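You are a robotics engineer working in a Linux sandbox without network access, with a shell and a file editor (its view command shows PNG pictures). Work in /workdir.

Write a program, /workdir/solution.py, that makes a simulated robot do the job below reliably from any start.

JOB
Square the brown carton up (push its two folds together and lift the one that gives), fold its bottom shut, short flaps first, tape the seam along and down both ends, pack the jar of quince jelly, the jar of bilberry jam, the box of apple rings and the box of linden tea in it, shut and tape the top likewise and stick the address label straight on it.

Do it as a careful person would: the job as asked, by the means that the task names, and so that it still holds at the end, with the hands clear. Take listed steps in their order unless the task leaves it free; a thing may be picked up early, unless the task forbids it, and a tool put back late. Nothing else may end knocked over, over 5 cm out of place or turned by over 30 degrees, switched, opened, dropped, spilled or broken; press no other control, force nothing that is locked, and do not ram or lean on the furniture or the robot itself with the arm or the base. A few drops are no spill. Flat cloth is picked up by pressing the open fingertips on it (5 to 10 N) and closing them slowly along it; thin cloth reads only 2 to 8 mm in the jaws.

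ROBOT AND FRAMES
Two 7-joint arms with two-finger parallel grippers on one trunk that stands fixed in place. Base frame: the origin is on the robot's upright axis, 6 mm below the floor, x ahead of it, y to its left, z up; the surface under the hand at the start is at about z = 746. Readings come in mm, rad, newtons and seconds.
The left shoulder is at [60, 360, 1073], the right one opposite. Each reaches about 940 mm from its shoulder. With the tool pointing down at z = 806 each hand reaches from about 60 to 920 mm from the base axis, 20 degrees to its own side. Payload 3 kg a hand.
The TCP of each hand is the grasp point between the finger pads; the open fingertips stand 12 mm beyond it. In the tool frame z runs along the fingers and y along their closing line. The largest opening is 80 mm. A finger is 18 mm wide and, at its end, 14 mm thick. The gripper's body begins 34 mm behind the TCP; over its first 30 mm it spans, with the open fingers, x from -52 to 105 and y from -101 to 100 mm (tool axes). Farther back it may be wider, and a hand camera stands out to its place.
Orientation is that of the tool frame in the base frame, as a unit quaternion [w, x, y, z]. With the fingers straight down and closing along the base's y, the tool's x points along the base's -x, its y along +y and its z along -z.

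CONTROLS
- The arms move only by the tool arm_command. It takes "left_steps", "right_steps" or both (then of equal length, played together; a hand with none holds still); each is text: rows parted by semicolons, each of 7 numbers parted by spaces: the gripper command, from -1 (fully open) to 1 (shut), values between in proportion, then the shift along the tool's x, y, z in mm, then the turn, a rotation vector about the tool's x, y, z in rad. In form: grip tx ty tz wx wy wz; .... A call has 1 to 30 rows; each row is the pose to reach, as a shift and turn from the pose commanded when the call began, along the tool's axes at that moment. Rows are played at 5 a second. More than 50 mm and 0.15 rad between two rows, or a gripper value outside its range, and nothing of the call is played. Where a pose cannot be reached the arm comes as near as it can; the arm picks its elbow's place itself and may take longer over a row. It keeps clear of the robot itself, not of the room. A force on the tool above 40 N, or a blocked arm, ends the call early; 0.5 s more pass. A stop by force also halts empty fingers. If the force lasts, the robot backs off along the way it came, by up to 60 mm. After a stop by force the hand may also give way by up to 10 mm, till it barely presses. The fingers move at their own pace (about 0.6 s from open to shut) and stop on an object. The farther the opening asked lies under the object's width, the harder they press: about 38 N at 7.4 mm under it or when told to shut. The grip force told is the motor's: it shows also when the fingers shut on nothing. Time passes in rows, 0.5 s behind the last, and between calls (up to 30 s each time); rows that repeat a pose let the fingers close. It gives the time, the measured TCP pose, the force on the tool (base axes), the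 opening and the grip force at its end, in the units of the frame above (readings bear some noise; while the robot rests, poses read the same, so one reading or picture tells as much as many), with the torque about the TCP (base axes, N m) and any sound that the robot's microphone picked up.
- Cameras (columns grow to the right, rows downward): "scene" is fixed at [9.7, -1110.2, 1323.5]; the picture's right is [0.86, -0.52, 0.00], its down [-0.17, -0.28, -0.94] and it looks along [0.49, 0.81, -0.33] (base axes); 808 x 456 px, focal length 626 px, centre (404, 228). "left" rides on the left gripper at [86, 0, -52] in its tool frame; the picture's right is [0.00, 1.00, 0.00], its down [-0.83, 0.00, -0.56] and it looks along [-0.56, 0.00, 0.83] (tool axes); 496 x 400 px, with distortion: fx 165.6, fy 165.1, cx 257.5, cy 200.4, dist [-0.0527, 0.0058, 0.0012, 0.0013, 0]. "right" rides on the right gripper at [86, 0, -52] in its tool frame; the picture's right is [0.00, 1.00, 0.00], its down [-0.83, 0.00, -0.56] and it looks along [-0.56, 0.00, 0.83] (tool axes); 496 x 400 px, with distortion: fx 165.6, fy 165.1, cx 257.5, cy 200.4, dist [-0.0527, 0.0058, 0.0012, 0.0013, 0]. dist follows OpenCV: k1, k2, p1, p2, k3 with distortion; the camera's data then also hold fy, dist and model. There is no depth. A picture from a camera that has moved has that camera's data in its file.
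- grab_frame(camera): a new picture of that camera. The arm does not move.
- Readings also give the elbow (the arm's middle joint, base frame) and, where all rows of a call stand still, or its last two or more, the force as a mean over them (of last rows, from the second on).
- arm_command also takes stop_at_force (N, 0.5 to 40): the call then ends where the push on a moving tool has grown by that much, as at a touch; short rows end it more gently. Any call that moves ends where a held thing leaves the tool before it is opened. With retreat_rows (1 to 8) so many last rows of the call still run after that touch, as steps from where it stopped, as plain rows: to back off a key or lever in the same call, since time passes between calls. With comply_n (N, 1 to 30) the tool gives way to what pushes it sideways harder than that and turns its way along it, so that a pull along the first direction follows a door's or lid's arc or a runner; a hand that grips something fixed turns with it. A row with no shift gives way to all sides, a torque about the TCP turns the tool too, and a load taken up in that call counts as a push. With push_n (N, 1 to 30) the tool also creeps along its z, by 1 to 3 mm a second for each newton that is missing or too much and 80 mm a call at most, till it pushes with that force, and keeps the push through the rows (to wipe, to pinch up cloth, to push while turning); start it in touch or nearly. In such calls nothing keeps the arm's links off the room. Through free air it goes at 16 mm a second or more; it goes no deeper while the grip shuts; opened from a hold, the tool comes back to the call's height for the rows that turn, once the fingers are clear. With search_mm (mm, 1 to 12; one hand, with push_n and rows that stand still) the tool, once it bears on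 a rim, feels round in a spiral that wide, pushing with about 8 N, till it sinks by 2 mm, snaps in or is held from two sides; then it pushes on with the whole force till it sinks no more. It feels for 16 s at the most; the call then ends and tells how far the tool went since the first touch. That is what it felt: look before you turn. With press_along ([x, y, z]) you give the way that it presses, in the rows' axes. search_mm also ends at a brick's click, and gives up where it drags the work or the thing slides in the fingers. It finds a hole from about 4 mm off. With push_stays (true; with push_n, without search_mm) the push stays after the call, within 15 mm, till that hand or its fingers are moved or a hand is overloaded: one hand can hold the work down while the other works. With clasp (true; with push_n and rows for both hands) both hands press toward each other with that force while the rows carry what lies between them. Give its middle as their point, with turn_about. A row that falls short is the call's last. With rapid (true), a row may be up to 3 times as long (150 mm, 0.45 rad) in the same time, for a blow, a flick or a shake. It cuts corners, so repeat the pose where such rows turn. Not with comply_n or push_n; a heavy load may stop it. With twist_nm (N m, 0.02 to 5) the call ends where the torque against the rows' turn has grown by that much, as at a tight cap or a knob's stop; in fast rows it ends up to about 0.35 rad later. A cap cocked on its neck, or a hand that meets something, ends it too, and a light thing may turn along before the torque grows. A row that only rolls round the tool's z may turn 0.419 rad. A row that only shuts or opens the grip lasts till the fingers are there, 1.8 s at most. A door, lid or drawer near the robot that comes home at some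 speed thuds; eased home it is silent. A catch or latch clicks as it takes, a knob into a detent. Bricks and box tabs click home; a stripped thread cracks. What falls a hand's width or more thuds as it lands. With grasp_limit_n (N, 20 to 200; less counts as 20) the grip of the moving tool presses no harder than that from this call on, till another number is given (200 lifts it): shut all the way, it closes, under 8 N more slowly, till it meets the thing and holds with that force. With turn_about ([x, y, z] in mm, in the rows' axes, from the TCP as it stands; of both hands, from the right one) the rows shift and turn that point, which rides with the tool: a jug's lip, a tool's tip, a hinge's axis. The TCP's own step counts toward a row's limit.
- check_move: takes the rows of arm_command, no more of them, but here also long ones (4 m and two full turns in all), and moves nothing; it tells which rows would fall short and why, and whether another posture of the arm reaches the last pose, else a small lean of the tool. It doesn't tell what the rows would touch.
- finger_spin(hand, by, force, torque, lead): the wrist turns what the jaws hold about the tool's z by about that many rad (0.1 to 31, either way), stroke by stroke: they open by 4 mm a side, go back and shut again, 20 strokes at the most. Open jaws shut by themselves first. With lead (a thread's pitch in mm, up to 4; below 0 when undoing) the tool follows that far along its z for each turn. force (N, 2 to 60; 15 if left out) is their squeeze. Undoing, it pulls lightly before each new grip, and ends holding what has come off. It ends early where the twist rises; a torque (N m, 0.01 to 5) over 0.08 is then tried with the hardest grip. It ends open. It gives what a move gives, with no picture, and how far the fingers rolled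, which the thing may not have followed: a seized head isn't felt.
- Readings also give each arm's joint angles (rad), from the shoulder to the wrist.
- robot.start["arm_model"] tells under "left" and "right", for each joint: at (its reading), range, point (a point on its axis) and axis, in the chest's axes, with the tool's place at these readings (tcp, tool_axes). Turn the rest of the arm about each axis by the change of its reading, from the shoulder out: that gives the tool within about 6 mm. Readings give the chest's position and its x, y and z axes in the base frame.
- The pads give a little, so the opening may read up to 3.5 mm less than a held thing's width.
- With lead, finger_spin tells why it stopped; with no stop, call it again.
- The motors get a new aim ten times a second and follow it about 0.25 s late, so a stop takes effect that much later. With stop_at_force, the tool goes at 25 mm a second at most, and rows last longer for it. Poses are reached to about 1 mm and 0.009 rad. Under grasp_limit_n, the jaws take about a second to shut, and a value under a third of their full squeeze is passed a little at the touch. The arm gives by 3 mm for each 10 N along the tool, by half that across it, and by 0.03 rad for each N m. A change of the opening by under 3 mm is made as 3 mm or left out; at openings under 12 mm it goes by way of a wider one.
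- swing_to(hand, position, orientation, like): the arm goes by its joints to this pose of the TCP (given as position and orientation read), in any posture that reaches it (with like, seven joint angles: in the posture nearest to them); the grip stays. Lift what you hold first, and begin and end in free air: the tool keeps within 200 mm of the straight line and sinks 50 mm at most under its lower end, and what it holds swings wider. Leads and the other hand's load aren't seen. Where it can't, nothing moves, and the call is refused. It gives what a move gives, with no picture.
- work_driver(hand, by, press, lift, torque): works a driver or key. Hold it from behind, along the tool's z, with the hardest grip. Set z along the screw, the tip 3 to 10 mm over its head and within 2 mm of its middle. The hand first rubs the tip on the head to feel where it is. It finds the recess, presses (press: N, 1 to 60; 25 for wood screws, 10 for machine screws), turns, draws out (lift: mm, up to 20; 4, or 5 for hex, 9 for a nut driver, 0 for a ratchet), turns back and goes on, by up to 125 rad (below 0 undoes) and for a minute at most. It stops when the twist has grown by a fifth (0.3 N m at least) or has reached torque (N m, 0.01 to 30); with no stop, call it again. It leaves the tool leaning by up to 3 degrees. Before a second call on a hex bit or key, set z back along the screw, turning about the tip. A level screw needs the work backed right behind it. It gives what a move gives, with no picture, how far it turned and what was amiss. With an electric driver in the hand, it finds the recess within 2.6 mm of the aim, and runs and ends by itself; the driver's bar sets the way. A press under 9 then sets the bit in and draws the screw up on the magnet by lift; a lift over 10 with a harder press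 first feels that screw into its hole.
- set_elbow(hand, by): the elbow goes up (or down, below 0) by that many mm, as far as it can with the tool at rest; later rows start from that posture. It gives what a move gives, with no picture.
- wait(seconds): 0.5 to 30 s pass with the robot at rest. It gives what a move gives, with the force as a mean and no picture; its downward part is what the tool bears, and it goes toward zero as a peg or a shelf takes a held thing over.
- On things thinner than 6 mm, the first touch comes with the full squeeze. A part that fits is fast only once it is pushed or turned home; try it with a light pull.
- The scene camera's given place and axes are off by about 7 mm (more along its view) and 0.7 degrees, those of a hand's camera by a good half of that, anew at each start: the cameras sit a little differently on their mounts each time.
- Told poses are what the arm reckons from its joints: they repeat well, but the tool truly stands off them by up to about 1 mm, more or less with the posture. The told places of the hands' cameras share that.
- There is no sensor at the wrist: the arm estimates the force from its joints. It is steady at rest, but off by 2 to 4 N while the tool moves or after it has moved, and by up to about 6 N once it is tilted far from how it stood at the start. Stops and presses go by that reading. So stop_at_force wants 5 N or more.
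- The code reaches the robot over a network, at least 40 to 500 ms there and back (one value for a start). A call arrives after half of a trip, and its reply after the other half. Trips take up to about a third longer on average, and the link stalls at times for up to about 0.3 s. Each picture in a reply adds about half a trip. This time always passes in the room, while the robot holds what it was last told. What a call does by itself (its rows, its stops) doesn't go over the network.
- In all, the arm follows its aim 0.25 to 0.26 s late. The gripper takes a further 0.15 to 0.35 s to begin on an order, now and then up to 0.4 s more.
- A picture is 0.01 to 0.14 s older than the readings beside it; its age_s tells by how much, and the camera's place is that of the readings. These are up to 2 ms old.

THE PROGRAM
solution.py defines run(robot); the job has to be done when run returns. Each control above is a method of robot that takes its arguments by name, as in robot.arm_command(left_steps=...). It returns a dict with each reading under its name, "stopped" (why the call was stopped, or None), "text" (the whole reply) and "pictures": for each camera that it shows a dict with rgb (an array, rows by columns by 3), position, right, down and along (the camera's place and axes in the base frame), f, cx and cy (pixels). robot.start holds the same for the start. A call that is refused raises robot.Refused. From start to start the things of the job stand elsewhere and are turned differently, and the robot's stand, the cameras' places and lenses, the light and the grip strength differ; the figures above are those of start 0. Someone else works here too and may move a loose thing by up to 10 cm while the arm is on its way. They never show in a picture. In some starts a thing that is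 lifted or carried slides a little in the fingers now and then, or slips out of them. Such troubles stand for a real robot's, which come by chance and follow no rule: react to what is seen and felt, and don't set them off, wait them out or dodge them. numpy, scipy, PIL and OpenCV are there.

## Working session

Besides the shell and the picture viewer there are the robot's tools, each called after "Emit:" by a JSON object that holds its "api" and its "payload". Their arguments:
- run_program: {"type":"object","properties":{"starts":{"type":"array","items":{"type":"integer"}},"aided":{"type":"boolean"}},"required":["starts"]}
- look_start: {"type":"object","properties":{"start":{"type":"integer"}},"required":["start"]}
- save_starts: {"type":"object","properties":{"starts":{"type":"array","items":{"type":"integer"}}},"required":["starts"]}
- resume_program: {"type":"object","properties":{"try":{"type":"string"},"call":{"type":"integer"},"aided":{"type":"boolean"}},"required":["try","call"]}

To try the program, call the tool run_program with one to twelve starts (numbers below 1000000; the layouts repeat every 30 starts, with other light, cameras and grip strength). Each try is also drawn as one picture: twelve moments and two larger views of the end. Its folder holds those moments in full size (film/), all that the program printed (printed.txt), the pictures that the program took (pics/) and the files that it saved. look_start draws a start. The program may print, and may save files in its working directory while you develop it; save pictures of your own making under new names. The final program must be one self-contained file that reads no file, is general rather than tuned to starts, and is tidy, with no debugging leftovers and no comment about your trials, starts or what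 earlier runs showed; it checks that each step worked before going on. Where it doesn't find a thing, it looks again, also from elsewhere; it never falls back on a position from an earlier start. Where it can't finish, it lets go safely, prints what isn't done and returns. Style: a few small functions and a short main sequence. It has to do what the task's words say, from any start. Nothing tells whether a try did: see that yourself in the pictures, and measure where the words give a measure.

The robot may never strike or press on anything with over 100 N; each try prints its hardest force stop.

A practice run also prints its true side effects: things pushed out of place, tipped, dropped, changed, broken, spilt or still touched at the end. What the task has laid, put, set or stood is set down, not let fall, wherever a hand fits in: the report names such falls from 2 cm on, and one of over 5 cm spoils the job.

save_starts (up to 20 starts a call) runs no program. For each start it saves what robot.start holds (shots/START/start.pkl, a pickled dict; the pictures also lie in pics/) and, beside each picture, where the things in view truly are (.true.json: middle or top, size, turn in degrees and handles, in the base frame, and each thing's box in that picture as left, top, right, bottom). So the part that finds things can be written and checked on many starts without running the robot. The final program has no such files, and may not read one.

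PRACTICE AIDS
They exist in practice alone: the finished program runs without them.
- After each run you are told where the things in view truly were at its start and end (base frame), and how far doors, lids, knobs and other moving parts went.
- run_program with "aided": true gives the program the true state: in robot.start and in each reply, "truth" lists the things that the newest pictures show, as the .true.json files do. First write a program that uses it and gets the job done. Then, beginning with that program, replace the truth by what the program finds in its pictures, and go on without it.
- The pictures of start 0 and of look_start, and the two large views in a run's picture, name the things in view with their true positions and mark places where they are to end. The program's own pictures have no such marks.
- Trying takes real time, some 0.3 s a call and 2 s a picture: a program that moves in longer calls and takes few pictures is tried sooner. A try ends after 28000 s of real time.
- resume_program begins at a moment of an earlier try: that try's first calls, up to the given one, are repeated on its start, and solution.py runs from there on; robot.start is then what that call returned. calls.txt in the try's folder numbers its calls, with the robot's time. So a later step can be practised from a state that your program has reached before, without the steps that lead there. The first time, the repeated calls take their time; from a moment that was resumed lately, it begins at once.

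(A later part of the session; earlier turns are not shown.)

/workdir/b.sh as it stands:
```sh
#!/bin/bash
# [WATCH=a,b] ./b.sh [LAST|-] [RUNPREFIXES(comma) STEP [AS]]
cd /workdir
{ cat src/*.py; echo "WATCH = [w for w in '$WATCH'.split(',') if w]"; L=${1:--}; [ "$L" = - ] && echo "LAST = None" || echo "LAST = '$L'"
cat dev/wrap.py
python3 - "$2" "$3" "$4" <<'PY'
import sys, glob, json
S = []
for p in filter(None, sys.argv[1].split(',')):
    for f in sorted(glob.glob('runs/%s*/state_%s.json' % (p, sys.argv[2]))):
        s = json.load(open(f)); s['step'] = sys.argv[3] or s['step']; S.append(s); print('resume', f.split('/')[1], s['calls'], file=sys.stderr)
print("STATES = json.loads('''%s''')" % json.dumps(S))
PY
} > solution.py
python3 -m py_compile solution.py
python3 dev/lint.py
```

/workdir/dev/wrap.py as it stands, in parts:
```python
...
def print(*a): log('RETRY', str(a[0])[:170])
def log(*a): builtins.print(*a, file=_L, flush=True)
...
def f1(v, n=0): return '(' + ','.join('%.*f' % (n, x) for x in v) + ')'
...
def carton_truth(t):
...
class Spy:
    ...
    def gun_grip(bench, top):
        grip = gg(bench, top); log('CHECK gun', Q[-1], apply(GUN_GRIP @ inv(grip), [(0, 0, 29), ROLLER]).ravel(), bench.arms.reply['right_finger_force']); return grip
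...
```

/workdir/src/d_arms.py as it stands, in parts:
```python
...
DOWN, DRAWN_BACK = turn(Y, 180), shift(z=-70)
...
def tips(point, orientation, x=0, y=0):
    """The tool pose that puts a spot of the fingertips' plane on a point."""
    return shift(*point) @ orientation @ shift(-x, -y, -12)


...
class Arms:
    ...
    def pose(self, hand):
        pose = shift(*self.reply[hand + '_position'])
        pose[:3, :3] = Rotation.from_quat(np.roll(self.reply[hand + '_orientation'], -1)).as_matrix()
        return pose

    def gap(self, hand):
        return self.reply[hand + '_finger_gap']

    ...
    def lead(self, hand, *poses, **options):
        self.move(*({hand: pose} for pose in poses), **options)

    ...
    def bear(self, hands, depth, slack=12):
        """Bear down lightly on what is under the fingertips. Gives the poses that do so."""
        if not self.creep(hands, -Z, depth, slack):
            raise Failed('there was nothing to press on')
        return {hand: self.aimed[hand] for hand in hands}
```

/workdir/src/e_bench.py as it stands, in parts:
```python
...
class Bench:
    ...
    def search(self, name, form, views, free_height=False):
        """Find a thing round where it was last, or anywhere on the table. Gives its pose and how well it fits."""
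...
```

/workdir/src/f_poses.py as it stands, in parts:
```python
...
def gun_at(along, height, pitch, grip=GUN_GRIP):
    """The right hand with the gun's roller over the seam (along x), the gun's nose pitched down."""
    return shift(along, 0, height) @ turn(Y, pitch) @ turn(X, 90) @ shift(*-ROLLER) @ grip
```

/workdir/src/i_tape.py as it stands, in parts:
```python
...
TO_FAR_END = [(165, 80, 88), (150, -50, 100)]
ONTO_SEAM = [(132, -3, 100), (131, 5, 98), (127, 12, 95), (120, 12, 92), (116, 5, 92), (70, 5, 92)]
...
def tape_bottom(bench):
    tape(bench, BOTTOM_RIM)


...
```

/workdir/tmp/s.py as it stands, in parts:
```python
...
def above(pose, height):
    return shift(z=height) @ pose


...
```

```bash
cd /workdir && cat dev/wrap.py | head -80; cat > tmp/t82.py <<'E'
import glob,re,sys
for f in sorted(glob.glob('runs/0[89]*/log.txt')+glob.glob('runs/1*/log.txt')):
    L=open(f).read().split('\n'); out=[]
    for i,l in enumerate(L[:-3]):
        if '<genexpr>>run_gun' in l and 'genexpr' not in L[i+1]:
            g=[x for x in L[:i] if x.startswith('CHECK gun ')][-1].split()
            s=''.join(w.strip()[0] for w in L[i+1].split('heard:')[1].split('|')[0].split(',')) if 'heard' in L[i+1] else '-'
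            try: b=re.search(r'F\([^,]*,[^,]*,([^)]*)',L[i+3]).group(1)
            except: b='?'
            out.append('%s/%s/g%s/h%s'%(s,b,g[-1],g[-2].strip(']') or g[-3]))
    if out: print(f.split('/')[1],' | '.join(out))
E
python3 tmp/t82.py
```

```text
# ---- development wrapper
import base64, builtins, json, pickle, sys, time, traceback, zlib
np.set_printoptions(precision=1, suppress=True, linewidth=250)
_L = open('log.txt', 'w')
def print(*a): log('RETRY', str(a[0])[:170])
def log(*a): builtins.print(*a, file=_L, flush=True)
NAMES = {'apple rings': ('box of apple rings', 90), 'linden tea': ('box of linden tea', 90), 'quince jelly': ('jar of quince jelly', 0), 'bilberry jam': ('jar of bilberry jam', 0), 'feeder': ('address label', 90), 'tape gun': ('blue tape gun', 0), 'leaflet': ('leaflet', 90)}
PIV = {'left bottom': (0, 120, 46.5), 'right bottom': (0, -120, 46.5), 'left top': (0, 120, -46.5), 'right top': (0, -120, -46.5),
       'front bottom': (85, 0, 50.5), 'back bottom': (-85, 0, 50.5), 'front top': (85, 0, -50.5), 'back top': (-85, 0, -50.5)}
def f1(v, n=0): return '(' + ','.join('%.*f' % (n, x) for x in v) + ')'
def fp(T): return f1([*T[:2, 3], yaw_of(T)], 1)
def carton_truth(t):
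    got = {n: t['brown carton ' + n + ' flap'] for n in PIV if 'brown carton ' + n + ' flap' in t}
    s = ' '.join('%s%s=%.0f' % (n[0], n.split()[1][0], g['now']) for n, g in got.items() if abs(g['now']) > 2)
    w = [t[n]['now'] if 'back' not in n else 180 - t[n]['now'] for n in t if n.endswith(' wall') and 'now' in t[n]]
    if w: s += ' w=%.0f' % w[0]
    if w and w[0] < 70:
        c = t.get('brown carton inside')
        if c and 'top' in c: s += ' flat' + fp(level(*c['top'], c['yaw'] + 90) @ shift(44.5, -85))
    else:
        for p, q in (('', ' back wall'), (' left wall', ' right wall')):
            p, q = t.get('brown carton' + p), t.get('brown carton' + q)
            if p and q: s += ' c' + f1(np.add(p['centre'], q['centre']) / 2, 1); break
        c = t.get('brown carton') or t.get('brown carton inside')
        if c and 'yaw' in c: s += ' yaw%.0f' % wrap(c['yaw'] + 90, 180)
    return s
def where():
    fs = [f for f in traceback.extract_stack()[:-2] if f.name not in ('_dropping', 'call', 'move', 'lead', 'run', '<module>', '<listcomp>', 'spy', 'look') and f.filename == where.__code__.co_filename]
    return '>'.join(dict.fromkeys(f.name for f in fs[-3:])) + ':%d' % ([f.lineno for f in fs if f.name not in ('travel', 'home', 'bear', 'grip', 'swing', 'approach', 'locate')] or [0])[-1]
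class Spy:
    def __init__(s, robot, n):
        s.r, s.n, s.start, s.Refused, s.truth, s.fresh = robot, n, robot.start, robot.Refused, {}, {}
    def __getattr__(s, name):
        def spy(**k):
            s.n += 1
            r = getattr(s.r, name)(**k)
            if name == 'grab_frame':
                t = {t['name']: t for t in r.get('truth') or []}; s.truth.update(t); s.fresh.update(t)
                return r
            if 'left_position' not in r: return r
            s.fresh = {}; s.pending = (s.n, where(), [h for h in SIDE if h + '_steps' in k], r)
            return r
        return spy
def report(arms):
    n, w, hands, r = arms.robot.pending
    extra = [l for l in r['text'].split('\n') if l and not l.startswith(('left_', 'right_', 'chest', 'time_s', 'truth', 'stops so far', 'left joints allow', 'right joints allow', 'hardest press'))]
    if 'home' in w and not extra or 'look_around' in w and not extra: return
    log('[%d] %.0fs %s' % (n, r['time_s'], w), *('%s%s e%s F%s g%.0f' % (h[0].upper(), f1(r[h + '_position']), f1((arms.pose(h) - arms.aimed[h])[:3, 3], int('lay_tape>creep' in w)), f1(r[h + '_force']), r[h + '_finger_gap']) for h in hands), *('E%s' % f1(r[h + '_elbow']) for h in ['left'] if abs(r[h + '_elbow'][1]) > 470), ('## ' + ' | '.join(extra)[:330]) if extra else '')
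def patch():
    move, call, in_place, locate = Arms.move, Arms.call, Bench.in_place, Bench.locate
    def spy(self, *a, **k):
        move(self, *a, **k); report(self)
        if any(w in self.robot.pending[1] for w in WATCH) and 'home' not in self.robot.pending[1]:
            inside = any(w in self.robot.pending[1] for w in ('pack_', 'deliver'))
            self.robot.grab_frame(camera=self.robot.pending[2][0] if inside else 'scene'); log('      pic', self.robot.n, carton_truth(self.robot.fresh), *(['label' + f1([*t['centre'], t['yaw'], t['tilt'], *t['foot_top_z']]) for t in [self.robot.fresh.get('address label')] if t and 'label' in self.robot.pending[1]]), *(['gun' + f1([*t['centre'], t['yaw'], t['tilt']]) for t in [self.robot.fresh.get('blue tape gun')] if t and 'over' in self.robot.pending[1]]), *(n[:3] + f1([*t['centre'], t['yaw'], t['tilt']]) for n in GOODS for t in [self.robot.fresh.get(NAMES[n][0])] if inside and t and abs(t['centre'][1]) < 150))
    Arms.move = spy
    def spy(self, *a, **k):
        try: call(self, *a, **k)
        except Failed: report(self); log('   q', [self.reply[h + '_joint angles'] for h in SIDE]); raise
        if 'leant' in self.reply['text']: report(self)
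    Arms.call = spy
    def seen(b, name):
        t = b.arms.robot.fresh
        if name == 'carton': return carton_truth(t)
        t = t.get(NAMES[name][0]) if name in NAMES else None
        return t and f1([*t['centre'], t['yaw'] + NAMES[name][1], t['tilt']])
    global fit
    fit0 = fit; Q = []; P = []
    def fit(*a, **k):
        r = fit0(*a, **k); Q.append(r[1]); P[:] = [r[0]]; return r
    def spy(self, name, *a, **k):
        Q.clear(); r = in_place(self, name, *a, **k); log('   [%d] in_place' % self.arms.robot.n, name, r, f1([max(Q[:len(self.forms(name))]), max(Q[-len(self.forms(name)):])], 2).replace('0.', '.'), fp(self.at[name]), 'true', seen(self, name)); return r
    Bench.in_place = spy
    fallen = Bench.find_lost
    def spy(self, name, *a):
        Q.clear()
        try: fallen(self, name, *a)
        finally: log('CHECK fallen', name, f1(np.reshape(Q[:len(Q) // 5 * 5], (-1, 5)).max(1), 2), f1(size_of(self, name)), fp(self.at[name]), 'true', [f1([*t['centre'], t['yaw'], t['tilt']]) for t in [self.arms.robot.truth.get(NAMES.get(name, 'x')[0])] if t])
    Bench.find_lost = spy
082_start45 rr/16/g32.1/h30.9 | rr/18/g31.5/h30.7
082_start46 rr/15/g25.9/h23.5 | rr/12/g25.9/h30.1
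082_start49 rr/16/g23.1/h26.3 | rr/14/g22.9/h26.
082_start52 rr/17/g45.3/h31.5 | rr/20/g44.0/h33.8
082_start57 rr/15/g23.4/h30.7 | rr/13/g23.6/h30.7
082_start59 rr/20/g28.9/h30.4 | rr/19/g28.4/h30.2
082_start60 rr/16/g37.4/h30.6 | r/20/g36.8/h31.8
082_start63 rr/16/g36.5/h39.3
082_start64 rr/23/g24.6/h31.3 | rr/33/g24.2/h28.6
082_start71 rr/24/g31.0/h32.2 | rr/24/g31.1/h29.8
086_start46 rr/14/g26.1/h31. | rr/10/g26.0/h30.7
086_start57 rr/18/g23.1/h28. | rr/12/g23.1/h29.2
086_start59 rr/20/g28.9/h29.1
086_start63 rr/18/g35.6/h35.1 | rr/14/g35.3/h29.6
086_start74 rr/16/g24.8/h29.9 | rr/16/g24.5/h27.9
086_start77 rr/17/g21.6/h28.2 | rr/19/g20.8/h26.5
086_start78 rr/16/g21.1/h28.5 | rr/16/g21.1/h28.7
086_start80 rr/23/g36.7/h31.7 | rr/16/g37.0/h30.9
086_start81 rr/17/g39.3/h33.8 | rr/18/g38.8/h33.4
086_start83 rr/20/g38.0/h30.3 | rr/14/g38.3/h30.1
086_start85 rr/15/g20.6/h29.4 | rr/16/g21.0/h27.8
086_start86 rr/14/g26.5/h27.2
090_start86 rr/12/g25.9/h30.5
091_start57 rr/15/g23.2/h29.4 | rr/14/g23.6/h30.8
091_start59 rr/18/g29.2/h31.3
091_start74 rr/18/g25.2/h31.4 | rr/15/g25.3/h30.4
091_start77 rr/18/g21.0/h27.4 | rr/12/g21.3/h27.6
091_start86 rr/14/g25.5/h29.7 | rrr/13/g26.4/h29.5
091_start87 rr/19/g38.5/h32.1 | rr/17/g38.7/h31.3
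091_start88 rr/18/g38.1/h29.7 | rr/20/g38.2/h30.3
091_start89 rr/16/g41.6/h31.5 | rr/17/g42.6/h31.7
091_start90 rr/17/g24.2/h33.8 | rr/18/g24.4/h32.8
091_start91 rr/18/g32.5/h33. | rr/16/g33.1/h30.8
091_start92 rr/16/g31.2/h29.7 | rr/15/g30.6/h34.1
091_start93 rr/18/g25.1/h27.8 | rr/18/g25.2/h29.4
094_start100 rr/17/g29.8/h32. | rr/17/g29.8/h33.5
094_start101 rr/21/g38.7/h32.1 | rr/22/g39.3/h31.1
094_start57 rr/15/g23.2/h30.4 | rr/17/g23.0/h31.7
094_start74 rr/16/g25.1/h30.7 | rr/17/g25.6/h30.7
094_start88 rr/18/g38.4/h30.2 | rr/16/g37.9/h30.6
094_start89 rr/18/g42.0/h31.9 | rr/15/g41.8/h30.7
094_start94 rr/22/g31.1/h31.8 | rr/26/g31.2/h30.5
094_start95 rr/16/g24.7/h29.9 | rr/16/g24.6/h32.5
094_start96 rr/15/g25.7/h32. | rr/14/g26.1/h32.3
094_start97 rr/16/g39.9/h31.2 | rr/13/g40.0/h32.5
094_start98 rr/18/g42.5/h32.9 | rr/15/g42.0/h32.4
094_start99 rr/20/g45.2/h32.3 | rr/21/g45.1/h33.1
095_start99 rr/19/g44.5/h30.9
102_start0 rr/18/g37.6/h33.1 | rr/17/g37.8/h31.1
102_start20 rr/28/g24.5/h31. | r/37/g23.7/h29.5 | rr/36/g23.8/h32.7
102_start23 rr/23/g37.0/h31.8 | rr/21/g37.0/h31.8
102_start26 rr/14/g44.4/h28.4 | r/12/g45.4/h30.7
103_start20 srrr/25/g23.8/h31.6 | r/38/g23.6/h30.2
```

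```bash
cd /workdir && cat x.sh; tail -32 dev/wrap.py | cut -c1-220; cat > dev/x40.py <<'E'

def lay_tape(bench, top):
    arms, grip = bench.arms, gun_grip(bench, top)
    def run_gun(way, **pace):
        arms.heard = ''
        arms.lead('right', *(top @ gun_at(*place, grip) for place in way), **pace)
        arms.robot.grab_frame(camera='scene'); t = arms.robot.fresh
        g = t.get('blue tape gun')
        log('   at', way[-1], carton_truth(t), g and f1([*g['centre'], g['yaw'], g['tilt']], 1))
        return arms.heard
    astride = top @ tips((-70, 0, 0), DOWN)
    arms.lead('left', above(astride, 80))
    arms.lead('left', above(astride, 25), speed=80)
    arms.lead('left', above(astride, -4), speed=25)
    arms.bear(['left'], 4.5)
    top = above(top, (arms.pose('left') - astride)[2, 3])
    run_gun(TO_FAR_END)
    caught = next((along for along in range(133, 116, -2) if 'rip' in run_gun([(along, -50, 100)], speed=15)), None)
    for h in range(-44, -9, 6):
        run_gun([(caught, h, 100)], speed=20)
    for p in ONTO_SEAM: run_gun([p], speed=20)
    raise SystemExit
def trial(bench):
    tape_bottom(bench)
E
./x.sh dev/x40.py 102_start20 tape_bottom
```

```text
#!/bin/bash
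# ./x.sh dev/xN.py RUNPREFIX STEP [CALL]: run function trial(bench) from a saved state (CALL: resume elsewhere, arms as measured)
cd /workdir; ./b.sh - $2 $3 trial; { cat $1; echo "STEPS = [trial]"; [ -n "$4" ] && echo "STATES[0]['arms'] = {}; STATES[0]['calls'] = $4"; } >> solution.py; python3 -m py_compile solution.py
        return [freeze(x) for x in v]
    return v.item() if isinstance(v, np.generic) else v
def thaw(v):
    if isinstance(v, dict): return {k: thaw(x) for k, x in v.items()}
    if isinstance(v, list) and v:
        if v[0] == 'PART': return Part(tuple(v[1]), np.array(v[2]))
        if v[0] == 'ARR': return np.array(v[1])
        if v[0] == 'NAME': return eval(v[1])
        return [thaw(x) for x in v]
    return v
def run(robot):
    STATE = min(STATES, key=lambda s: abs(s.get('t', 0) - robot.start['time_s']) + norm(np.array(s.get('p', (0, 0, 0))) - robot.start['left_position'])) if STATES and robot.start['time_s'] > 0 else None
    patch(); spy = Spy(robot, STATE['calls'] if STATE else 0); bench = Bench(spy)
    steps = [s if callable(s) else s[0] for s in STEPS]; names = [s.__name__ for s in steps]
    if STATE:
        vars(bench).update(thaw(STATE['bench'])); vars(bench.arms).update(thaw(STATE['arms']))
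    try:
        for act in steps[names.index(STATE['step']) if STATE else 0: names.index(LAST) + 1 if LAST else None] + [None]:
            name = act.__name__ if act else (names + ['end'])[names.index(LAST or names[-1]) + 1]
            json.dump(dict(step=name, calls=spy.n, t=bench.arms.reply['time_s'], p=list(bench.arms.reply['left_position']), bench=freeze({k: v for k, v in vars(bench).items() if k != 'arms'}), arms=freeze(dict(aimed=benc
            log('=====', name, 'call', spy.n, 't', bench.arms.reply['time_s'])
            if act and not attempt(bench, act): raise Failed('gave up')
            if name == 'survey':
                json.dump(spy.truth, open('truth.json', 'w'))
                log('top %.1f' % bench.top, [t['foot_top_z'][0] for n, t in spy.truth.items() if 'quince' in n], *(n + fp(p) for n, p in bench.at.items()))
            if name == 'make_room' and act: log(*(n + fp(p) + ' room %.0f' % bench.room(apply(p, spaces()[n]), FIXED).min() for n, p in bench.spots.items()))
    except Failed as e:
        log('FAILED', name, str(e)[:200]); builtins.print('FAILED', name)
    except Exception:
        log('CRASH', traceback.format_exc()[-900:]); builtins.print('CRASH', name)
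    for c in ('scene', 'left', 'right'): spy.grab_frame(camera=c)
    log('END', carton_truth(spy.fresh))resume 102_start20 331
```

Emit:
{"api": "resume_program", "payload": {"try": "102_start20", "call": 331, "aided": true}}

```text
start 20: the program ran to its end; ended at 661 s after 75 calls; force stops 0; side effects: parcel back bottom is still touched; parcel front bottom is still touched; parcel gun is still touched; picture: runs/104_start20/film.png
truly, at the start (base frame, mm): brown carton middle [485.0, 90.0, 732.0], turned -89.0 degrees; jar of quince jelly middle [476.0, 443.0, 761.0], turned -51.0 degrees; brown carton inside top [441.0, 89.0, 819.0], turned -89.0 degrees; jar of bilberry jam middle [548.0, -238.0, 761.0], turned 100.0 degrees; box of apple rings middle [337.0, -258.0, 750.0], turned 111.0 degrees; box of linden tea middle [480.0, 304.0, 748.0], turned 47.0 degrees; address label middle [623.0, 318.0, 805.0], turned -82.0 degrees; brown carton back bottom flap middle [394.0, -82.0, 742.0], turned to 0.0 degrees (shut 90.0, open 0.0); brown carton back wall middle [488.0, -80.0, 742.0], turned to 178.0 degrees (shut 90.0, open 0.0); label feeder middle [648.0, 321.0, 768.0], turned -82.0 degrees; brown carton front bottom flap middle [391.0, 88.0, 732.0], turned to 0.0 degrees (shut 90.0, open 0.0); brown carton left bottom flap middle [395.0, 123.0, 739.0], turned to 0.0 degrees (shut 90.0, open 0.0); brown carton back top flap middle [582.0, -79.0, 742.0], turned to 0.0 degrees (shut 90.0, open 0.0); brown carton left wall middle [485.0, 125.0, 739.0], turned to 2.0 degrees (shut 90.0, open 0.0); brown carton front top flap middle [579.0, 91.0, 732.0], turned to 0.0 degrees (shut 90.0, open 0.0); brown carton left top flap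 middle [575.0, 126.0, 739.0], turned to 0.0 degrees (shut 90.0, open 0.0)
truly, at the end (base frame, mm): brown carton middle [484.0, 36.0, 867.0], turned 14.0 degrees; jar of quince jelly middle [538.0, 462.0, 761.0], turned -109.0 degrees; brown carton inside top [463.0, 120.0, 911.0], turned 14.0 degrees; jar of bilberry jam middle [720.0, -280.0, 761.0], turned 130.0 degrees; box of apple rings middle [758.0, -501.0, 750.0], turned 115.0 degrees; box of linden tea middle [680.0, 481.0, 748.0], turned 19.0 degrees; address label middle [623.0, 318.0, 805.0], turned -82.0 degrees; brown carton left bottom flap middle [390.0, 100.0, 914.0], turned to 90.0 degrees (shut 90.0, open 0.0); blue tape gun middle [590.0, 151.0, 1070.0], turned -176.0 degrees; brown carton front bottom flap middle [473.0, 78.0, 917.0], turned to 90.3 degrees (shut 90.0, open 0.0); brown carton back bottom flap middle [458.0, 164.0, 917.0], turned to 90.3 degrees (shut 90.0, open 0.0); brown carton back wall middle [447.0, 206.0, 867.0], turned to 92.3 degrees (shut 90.0, open 0.0); brown carton right bottom flap middle [542.0, 142.0, 914.0], turned to 90.0 degrees (shut 90.0, open 0.0); brown carton right top flap middle [584.0, 151.0, 777.0], turned to -0.0 degrees (shut 90.0, open 0.0); leaflet middle [771.0, 18.0, 863.0], turned -97.0 degrees; label feeder middle [648.0, 321.0, 768.0], turned -82.0 degrees
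truly, parts that move: brown carton back bottom flap turns from 90 (shut) to 0 (open) degrees: 0 at the start, 0 to 90.3 on the way, 90.3 at the end; brown carton back wall turns from 90 (shut) to 0 (open) degrees: 178 at the start, 92.1 to 178 on the way, 92.3 at the end; brown carton front bottom flap turns from 90 (shut) to 0 (open) degrees: 0 at the start, 0 to 90.3 on the way, 90.3 at the end; brown carton left bottom flap turns from 90 (shut) to 0 (open) degrees: 0 at the start, 0 to 90 on the way, 90 at the end; brown carton back top flap turns from 90 (shut) to 0 (open) degrees: 0 at the start, 0 to 1.5 on the way, 1.2 at the end; brown carton left wall turns from 90 (shut) to 0 (open) degrees: 2 at the start, 2 to 87.9 on the way, 87.7 at the end; brown carton front top flap turns from 90 (shut) to 0 (open) degrees: 0 at the start, -0.4 to 0.1 on the way, -0.1 at the end; brown carton left top flap turns from 90 (shut) to 0 (open) degrees: 0 at the start, 0 to 0 on the way, -0 at the end
```

```bash
cd /workdir && tail -45 runs/104_start20/log.txt | cut -c1-170
```

```text
[362] 614s take>close_in>feel:510 R(542,-435,755) e(-1,0,0) F(-1,0,-0) g42 
[363] 616s take>close_in>grip:1009 R(542,-435,755) e(-1,0,0) F(-1,0,-0) g30 
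[364] 617s carry>take>close_in:1010 R(558,-429,755) e(0,0,0) F(-3,-1,-1) g30 
[365] 619s take>close_in>grip:1011 R(558,-430,755) e(0,0,0) F(-3,-0,-0) g22 
[366] 621s tape_bottom>tape>carry:1111 R(557,-430,854) e(-1,-0,-0) F(-0,0,-6) g22 
[367] 624s gun_grip>travel:1337 L(438,112,1201) e(0,-1,-0) F(2,0,-0) g79 R(558,-430,1054) e(-0,-0,-0) F(-0,0,-4) g22 
[368] 629s lay_tape>gun_grip:1338 R(653,172,1174) e(-0,0,-0) F(2,-2,-5) g22 
CHECK gun 0.50625 [ -1.1  -0.   29.5 141.4 -51.5  30. ] 24.2
[370] 631s carry><lambda>>lay_tape:1759 L(399,103,1013) e(0,0,-0) F(0,1,2) g79 
[371] 632s carry><lambda>>lay_tape:1760 L(399,103,959) e(0,-0,1) F(-0,-1,4) g79 
[372] 634s carry><lambda>>lay_tape:1761 L(400,102,933) e(1,-1,4) F(1,0,11) g78 
[373] 636s <lambda>>lay_tape>run_gun:1753 R(673,176,1034) e(-0,-1,-0) F(2,-1,-5) g22 
   at (150, -50, 100) lb=90 rb=90 fb=87 bb=88 w=88 c(466.0,121.0,867.0) yaw-76 (685.0,175.0,1001.0,-169.0,91.0)
[375] 638s lay_tape><genexpr>>run_gun:1753 R(657,173,1034) e(1,-0,0) F(4,-1,-6) g22 
   at (133, -50, 100) lb=90 rb=90 fb=87 bb=88 w=88 c(466.0,121.0,867.0) yaw-76 (670.0,171.0,1002.0,-169.0,91.0)
[377] 639s lay_tape><genexpr>>run_gun:1753 R(656,172,1034) e(1,0,0) F(6,-0,-6) g22 
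   at (131, -50, 100) lb=90 rb=90 fb=87 bb=88 w=88 c(466.0,121.0,867.0) yaw-76 (669.0,171.0,1002.0,-169.0,90.0)
[379] 640s lay_tape><genexpr>>run_gun:1753 R(654,172,1034) e(1,-0,-0) F(7,0,-6) g22 
   at (129, -50, 100) lb=90 rb=90 fb=87 bb=88 w=88 c(466.0,121.0,867.0) yaw-76 (667.0,170.0,1001.0,-169.0,91.0)
[381] 641s lay_tape><genexpr>>run_gun:1753 R(652,171,1034) e(1,-0,0) F(7,1,-5) g22 ## heard: rip
   at (127, -50, 100) lb=90 rb=90 fb=87 bb=88 w=88 c(465.5,121.0,867.0) yaw-76 (666.0,170.0,1002.0,-170.0,91.0)
[383] 643s <lambda>>lay_tape>run_gun:1753 R(652,171,1040) e(1,-0,-0) F(5,-0,-7) g22 
   at (127, -44, 100) lb=90 rb=90 fb=87 bb=88 w=88 c(465.5,121.0,867.0) yaw-76 (665.0,170.0,1008.0,-169.0,90.0)
[385] 644s <lambda>>lay_tape>run_gun:1753 R(652,171,1045) e(1,-0,-1) F(5,-0,-7) g22 
   at (127, -38, 100) lb=90 rb=90 fb=87 bb=88 w=88 c(465.5,121.0,867.0) yaw-76 (665.0,170.0,1013.0,-169.0,90.0)
[387] 645s <lambda>>lay_tape>run_gun:1753 R(652,171,1051) e(1,-0,-1) F(6,-0,-6) g22 
   at (127, -32, 100) rb=90 fb=87 bb=88 w=88 c(465.5,121.0,867.0) yaw-76 (665.0,170.0,1019.0,-169.0,90.0)
[389] 647s <lambda>>lay_tape>run_gun:1753 R(652,172,1057) e(2,0,-1) F(4,-1,-7) g22 
   at (127, -26, 100) lb=90 rb=90 fb=87 bb=88 w=88 c(465.5,121.0,867.0) yaw-76 (666.0,170.0,1025.0,-169.0,90.0)
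[391] 648s <lambda>>lay_tape>run_gun:1753 R(652,171,1063) e(1,-0,-1) F(5,-1,-6) g22 
   at (127, -20, 100) lb=90 rb=90 fb=87 bb=88 w=88 c(465.5,121.0,867.0) yaw-76 (666.0,170.0,1031.0,-169.0,90.0)
[393] 649s <lambda>>lay_tape>run_gun:1753 R(652,172,1070) e(1,0,-0) F(5,-0,-6) g22 
   at (127, -14, 100) rb=90 fb=87 bb=88 w=88 c(465.5,121.0,867.0) yaw-76 (665.0,170.0,1037.0,-169.0,90.0)
[395] 651s <lambda>>lay_tape>run_gun:1753 R(656,173,1081) e(1,-0,0) F(2,-2,-5) g22 
   at (132, -3, 100) lb=90 rb=90 fb=88 bb=88 w=88 c(465.5,121.0,867.0) yaw-76 (669.0,171.0,1048.0,-169.0,91.0)
[397] 652s <lambda>>lay_tape>run_gun:1753 R(648,171,1091) e(-0,0,-0) F(3,-1,-6) g22 ## heard: snap, rip
   at (131, 5, 98) lb=90 rb=90 fb=88 bb=88 w=88 c(465.5,121.0,867.0) yaw-76 (662.0,170.0,1058.0,-169.0,90.0)
[399] 654s <lambda>>lay_tape>run_gun:1753 R(637,168,1101) e(0,0,0) F(3,-1,-6) g22 
   at (127, 12, 95) lb=90 rb=90 fb=88 bb=88 w=88 c(465.5,121.0,867.0) yaw-76 (652.0,167.0,1069.0,-172.0,91.0)
[401] 656s <lambda>>lay_tape>run_gun:1753 R(621,164,1103) e(-0,-0,0) F(3,-2,-2) g22 
   at (120, 12, 92) lb=90 rb=90 fb=88 bb=89 w=88 c(465.5,121.0,867.0) yaw-76 (638.0,163.0,1072.0,-178.0,90.0)
[403] 658s <lambda>>lay_tape>run_gun:1753 R(618,163,1101) e(1,0,5) F(5,-1,8) g22 
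   at (116, 5, 92) lb=90 rb=90 fb=89 bb=90 w=88 c(465.5,121.0,867.0) yaw-76 (635.0,162.0,1070.0,174.0,91.0)
[405] 661s <lambda>>lay_tape>run_gun:1753 R(573,152,1101) e(0,0,5) F(4,-0,9) g22 ## heard: rip, rip
   at (70, 5, 92) lb=90 rb=90 fb=90 bb=90 w=88 c(465.5,121.0,867.0) yaw-76 (590.0,151.0,1070.0,-176.0,90.0)
```

```bash
cd /workdir && python3 - <<'E'
s=open('dev/x40.py').read()
s=s.replace("log('   at', way[-1], carton_truth(t),","log('   at', way[-1], arms.heard, f1(arms.reply['right_force'],1), f1(arms.reply['right_torque'],2), arms.gap('right'), f1(arms.reply['left_force'],1), carton_truth(t)[-32:],")
s=s.replace("""    for h in range(-44, -9, 6):
        run_gun([(caught, h, 100)], speed=20)
""","""    for d in (2, 4, 6):
        run_gun([(caught - d, -50, 100)], speed=20)
    for h in range(-42, -9, 8):
        run_gun([(caught - 6, h, 100)], speed=20)
""")
open('dev/x40.py','w').write(s)
E
./x.sh dev/x40.py 102_start20 tape_bottom
```

```text
resume 102_start20 331
```

Emit:
{"api": "resume_program", "payload": {"try": "102_start20", "call": 331, "aided": true}}

```text
start 20: the program ran to its end; ended at 662 s after 77 calls; force stops 0; side effects: parcel back bottom is still touched; parcel front bottom is still touched; parcel gun is still touched; picture: runs/105_start20/film.png
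truly, at the start (base frame, mm): brown carton middle [485.0, 90.0, 732.0], turned -89.0 degrees; jar of quince jelly middle [476.0, 443.0, 761.0], turned -51.0 degrees; brown carton inside top [441.0, 89.0, 819.0], turned -89.0 degrees; jar of bilberry jam middle [548.0, -238.0, 761.0], turned 100.0 degrees; box of apple rings middle [337.0, -258.0, 750.0], turned 111.0 degrees; box of linden tea middle [480.0, 304.0, 748.0], turned 47.0 degrees; address label middle [623.0, 318.0, 805.0], turned -82.0 degrees; brown carton back bottom flap middle [394.0, -82.0, 742.0], turned to 0.0 degrees (shut 90.0, open 0.0); brown carton back wall middle [488.0, -80.0, 742.0], turned to 178.0 degrees (shut 90.0, open 0.0); label feeder middle [648.0, 321.0, 768.0], turned -82.0 degrees; brown carton front bottom flap middle [391.0, 88.0, 732.0], turned to 0.0 degrees (shut 90.0, open 0.0); brown carton left bottom flap middle [395.0, 123.0, 739.0], turned to 0.0 degrees (shut 90.0, open 0.0); brown carton back top flap middle [582.0, -79.0, 742.0], turned to 0.0 degrees (shut 90.0, open 0.0); brown carton left wall middle [485.0, 125.0, 739.0], turned to 2.0 degrees (shut 90.0, open 0.0); brown carton front top flap middle [579.0, 91.0, 732.0], turned to 0.0 degrees (shut 90.0, open 0.0); brown carton left top flap middle [575.0, 126.0, 739.0], turned to 0.0 degrees (shut 90.0, open 0.0)
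truly, at the end (base frame, mm): brown carton middle [483.0, 36.0, 867.0], turned 14.0 degrees; jar of quince jelly middle [538.0, 462.0, 761.0], turned -109.0 degrees; brown carton inside top [461.0, 120.0, 911.0], turned 14.0 degrees; jar of bilberry jam middle [720.0, -280.0, 761.0], turned 130.0 degrees; box of apple rings middle [758.0, -501.0, 750.0], turned 115.0 degrees; box of linden tea middle [680.0, 481.0, 748.0], turned 19.0 degrees; address label middle [623.0, 318.0, 805.0], turned -82.0 degrees; brown carton left bottom flap middle [389.0, 100.0, 914.0], turned to 89.8 degrees (shut 90.0, open 0.0); blue tape gun middle [587.0, 151.0, 1071.0], turned -179.0 degrees; brown carton front bottom flap middle [472.0, 78.0, 917.0], turned to 90.1 degrees (shut 90.0, open 0.0); brown carton left wall middle [347.0, 91.0, 867.0], turned to 87.7 degrees (shut 90.0, open 0.0); brown carton back bottom flap middle [457.0, 164.0, 917.0], turned to 90.0 degrees (shut 90.0, open 0.0); brown carton back wall middle [446.0, 206.0, 867.0], turned to 92.3 degrees (shut 90.0, open 0.0); brown carton right bottom flap middle [540.0, 142.0, 914.0], turned to 89.8 degrees (shut 90.0, open 0.0); brown carton right top flap middle [583.0, 151.0, 777.0], turned to -0.0 degrees (shut 90.0, open 0.0); leaflet middle [771.0, 18.0, 863.0], turned -97.0 degrees
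truly, parts that move: brown carton back bottom flap turns from 90 (shut) to 0 (open) degrees: 0 at the start, 0 to 90.3 on the way, 90 at the end; brown carton back wall turns from 90 (shut) to 0 (open) degrees: 178 at the start, 92.1 to 178 on the way, 92.3 at the end; brown carton front bottom flap turns from 90 (shut) to 0 (open) degrees: 0 at the start, 0 to 90.3 on the way, 90.1 at the end; brown carton left bottom flap turns from 90 (shut) to 0 (open) degrees: 0 at the start, 0 to 90 on the way, 89.8 at the end; brown carton back top flap turns from 90 (shut) to 0 (open) degrees: 0 at the start, 0 to 1.5 on the way, 1.3 at the end; brown carton left wall turns from 90 (shut) to 0 (open) degrees: 2 at the start, 2 to 87.9 on the way, 87.7 at the end; brown carton front top flap turns from 90 (shut) to 0 (open) degrees: 0 at the start, 0 to 0.6 on the way, 0.3 at the end; brown carton left top flap turns from 90 (shut) to 0 (open) degrees: 0 at the start, 0 to 0 on the way, -0 at the end
```

```bash
cd /workdir && grep "   at" runs/105_start20/log.txt | cut -c1-200
```

```text
   at (150, -50, 100)  (1.9,-1.3,-5.1) (0.10,0.21,0.22) 22.0 (-0.6,1.5,10.1) w=88 c(464.5,121.0,867.0) yaw-76 (683.0,177.0,1002.0,-169.0,91.0)
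   at (133, -50, 100)  (4.2,-0.7,-5.9) (0.25,0.08,0.17) 22.0 (-0.8,1.3,10.4) w=88 c(464.5,121.0,867.0) yaw-76 (668.0,172.0,1002.0,-169.0,91.0)
   at (131, -50, 100)  (6.5,-0.2,-5.6) (0.21,-0.07,0.18) 22.0 (-0.9,1.2,10.3) w=88 c(464.5,121.0,867.0) yaw-76 (667.0,172.0,1002.0,-169.0,91.0)
   at (129, -50, 100) heard: rip (6.9,0.1,-5.0) (0.20,-0.21,0.16) 22.0 (-0.9,1.3,10.0) w=88 c(464.5,121.0,867.0) yaw-76 (666.0,171.0,1002.0,-170.0,91.0)
   at (127, -50, 100)  (6.8,0.1,-4.5) (0.17,-0.26,0.22) 22.2 (-1.0,1.3,10.3) w=88 c(464.5,121.0,867.0) yaw-76 (664.0,171.0,1002.0,-170.0,91.0)
   at (125, -50, 100)  (7.3,0.1,-3.9) (0.13,-0.34,0.19) 22.4 (-1.0,1.3,10.2) w=88 c(464.5,121.0,867.0) yaw-76 (662.0,170.0,1002.0,-170.0,91.0)
   at (123, -50, 100)  (7.3,0.5,-4.7) (0.20,-0.48,0.13) 22.4 (-1.1,1.3,10.2) w=88 c(464.5,121.0,867.0) yaw-76 (661.0,170.0,1003.0,-170.0,91.0)
   at (123, -42, 100)  (6.5,0.0,-6.3) (0.44,-0.36,0.07) 22.4 (-1.2,1.3,10.1) w=88 c(464.5,121.0,867.0) yaw-76 (661.0,170.0,1010.0,-170.0,90.0)
   at (123, -34, 100) heard: rip (6.0,-0.1,-6.6) (0.36,-0.46,0.02) 22.4 (-1.1,1.2,10.2) w=88 c(464.5,121.0,867.0) yaw-76 (661.0,169.0,1018.0,-170.0,90.0)
   at (123, -26, 100)  (5.7,-0.5,-5.8) (0.23,-0.45,-0.03) 22.4 (-1.2,1.2,10.0) w=88 c(464.5,121.0,867.0) yaw-76 (661.0,170.0,1026.0,-168.0,90.0)
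   at (123, -18, 100)  (5.9,0.2,-5.2) (0.19,-0.43,0.04) 22.4 (-1.1,1.3,10.0) w=88 c(464.5,121.0,867.0) yaw-76 (661.0,170.0,1034.0,-169.0,90.0)
   at (123, -10, 100) heard: rip (6.0,-0.5,-5.9) (0.21,-0.42,0.10) 22.4 (-1.4,1.2,10.3) w=88 c(464.5,121.0,867.0) yaw-76 (661.0,169.0,1041.0,-169.0,90.0)
   at (132, -3, 100)  (2.8,-1.9,-5.0) (0.10,0.07,-0.05) 22.0 (-0.9,1.3,10.0) w=88 c(464.5,121.0,867.0) yaw-76 (667.0,172.0,1048.0,-169.0,91.0)
   at (131, 5, 98)  (2.7,-1.0,-5.7) (0.11,0.24,0.13) 22.0 (-0.9,1.4,9.8) w=88 c(464.5,121.0,867.0) yaw-76 (660.0,170.0,1059.0,-168.0,90.0)
   at (127, 12, 95)  (1.7,-0.6,-5.6) (0.04,0.18,0.00) 22.0 (-0.9,1.4,9.9) w=88 c(464.5,121.0,867.0) yaw-76 (650.0,167.0,1069.0,-172.0,91.0)
   at (120, 12, 92)  (3.6,-0.7,-4.7) (-0.05,0.34,0.16) 22.0 (1.7,2.4,9.0) w=88 c(464.5,121.0,867.0) yaw-76 (636.0,164.0,1073.0,177.0,91.0)
   at (116, 5, 92) heard: rip (7.0,1.3,7.5) (-0.01,-0.08,0.26) 22.0 (2.3,1.9,6.7) w=88 c(464.5,121.0,867.0) yaw-76 (634.0,162.0,1071.0,162.0,91.0)
   at (70, 5, 92) heard: rip, rip (5.1,0.1,6.4) (-0.18,0.49,0.40) 22.0 (2.4,1.1,5.7) w=88 c(464.5,121.0,867.0) yaw-76 (587.0,151.0,1071.0,-179.0,90.0)
```

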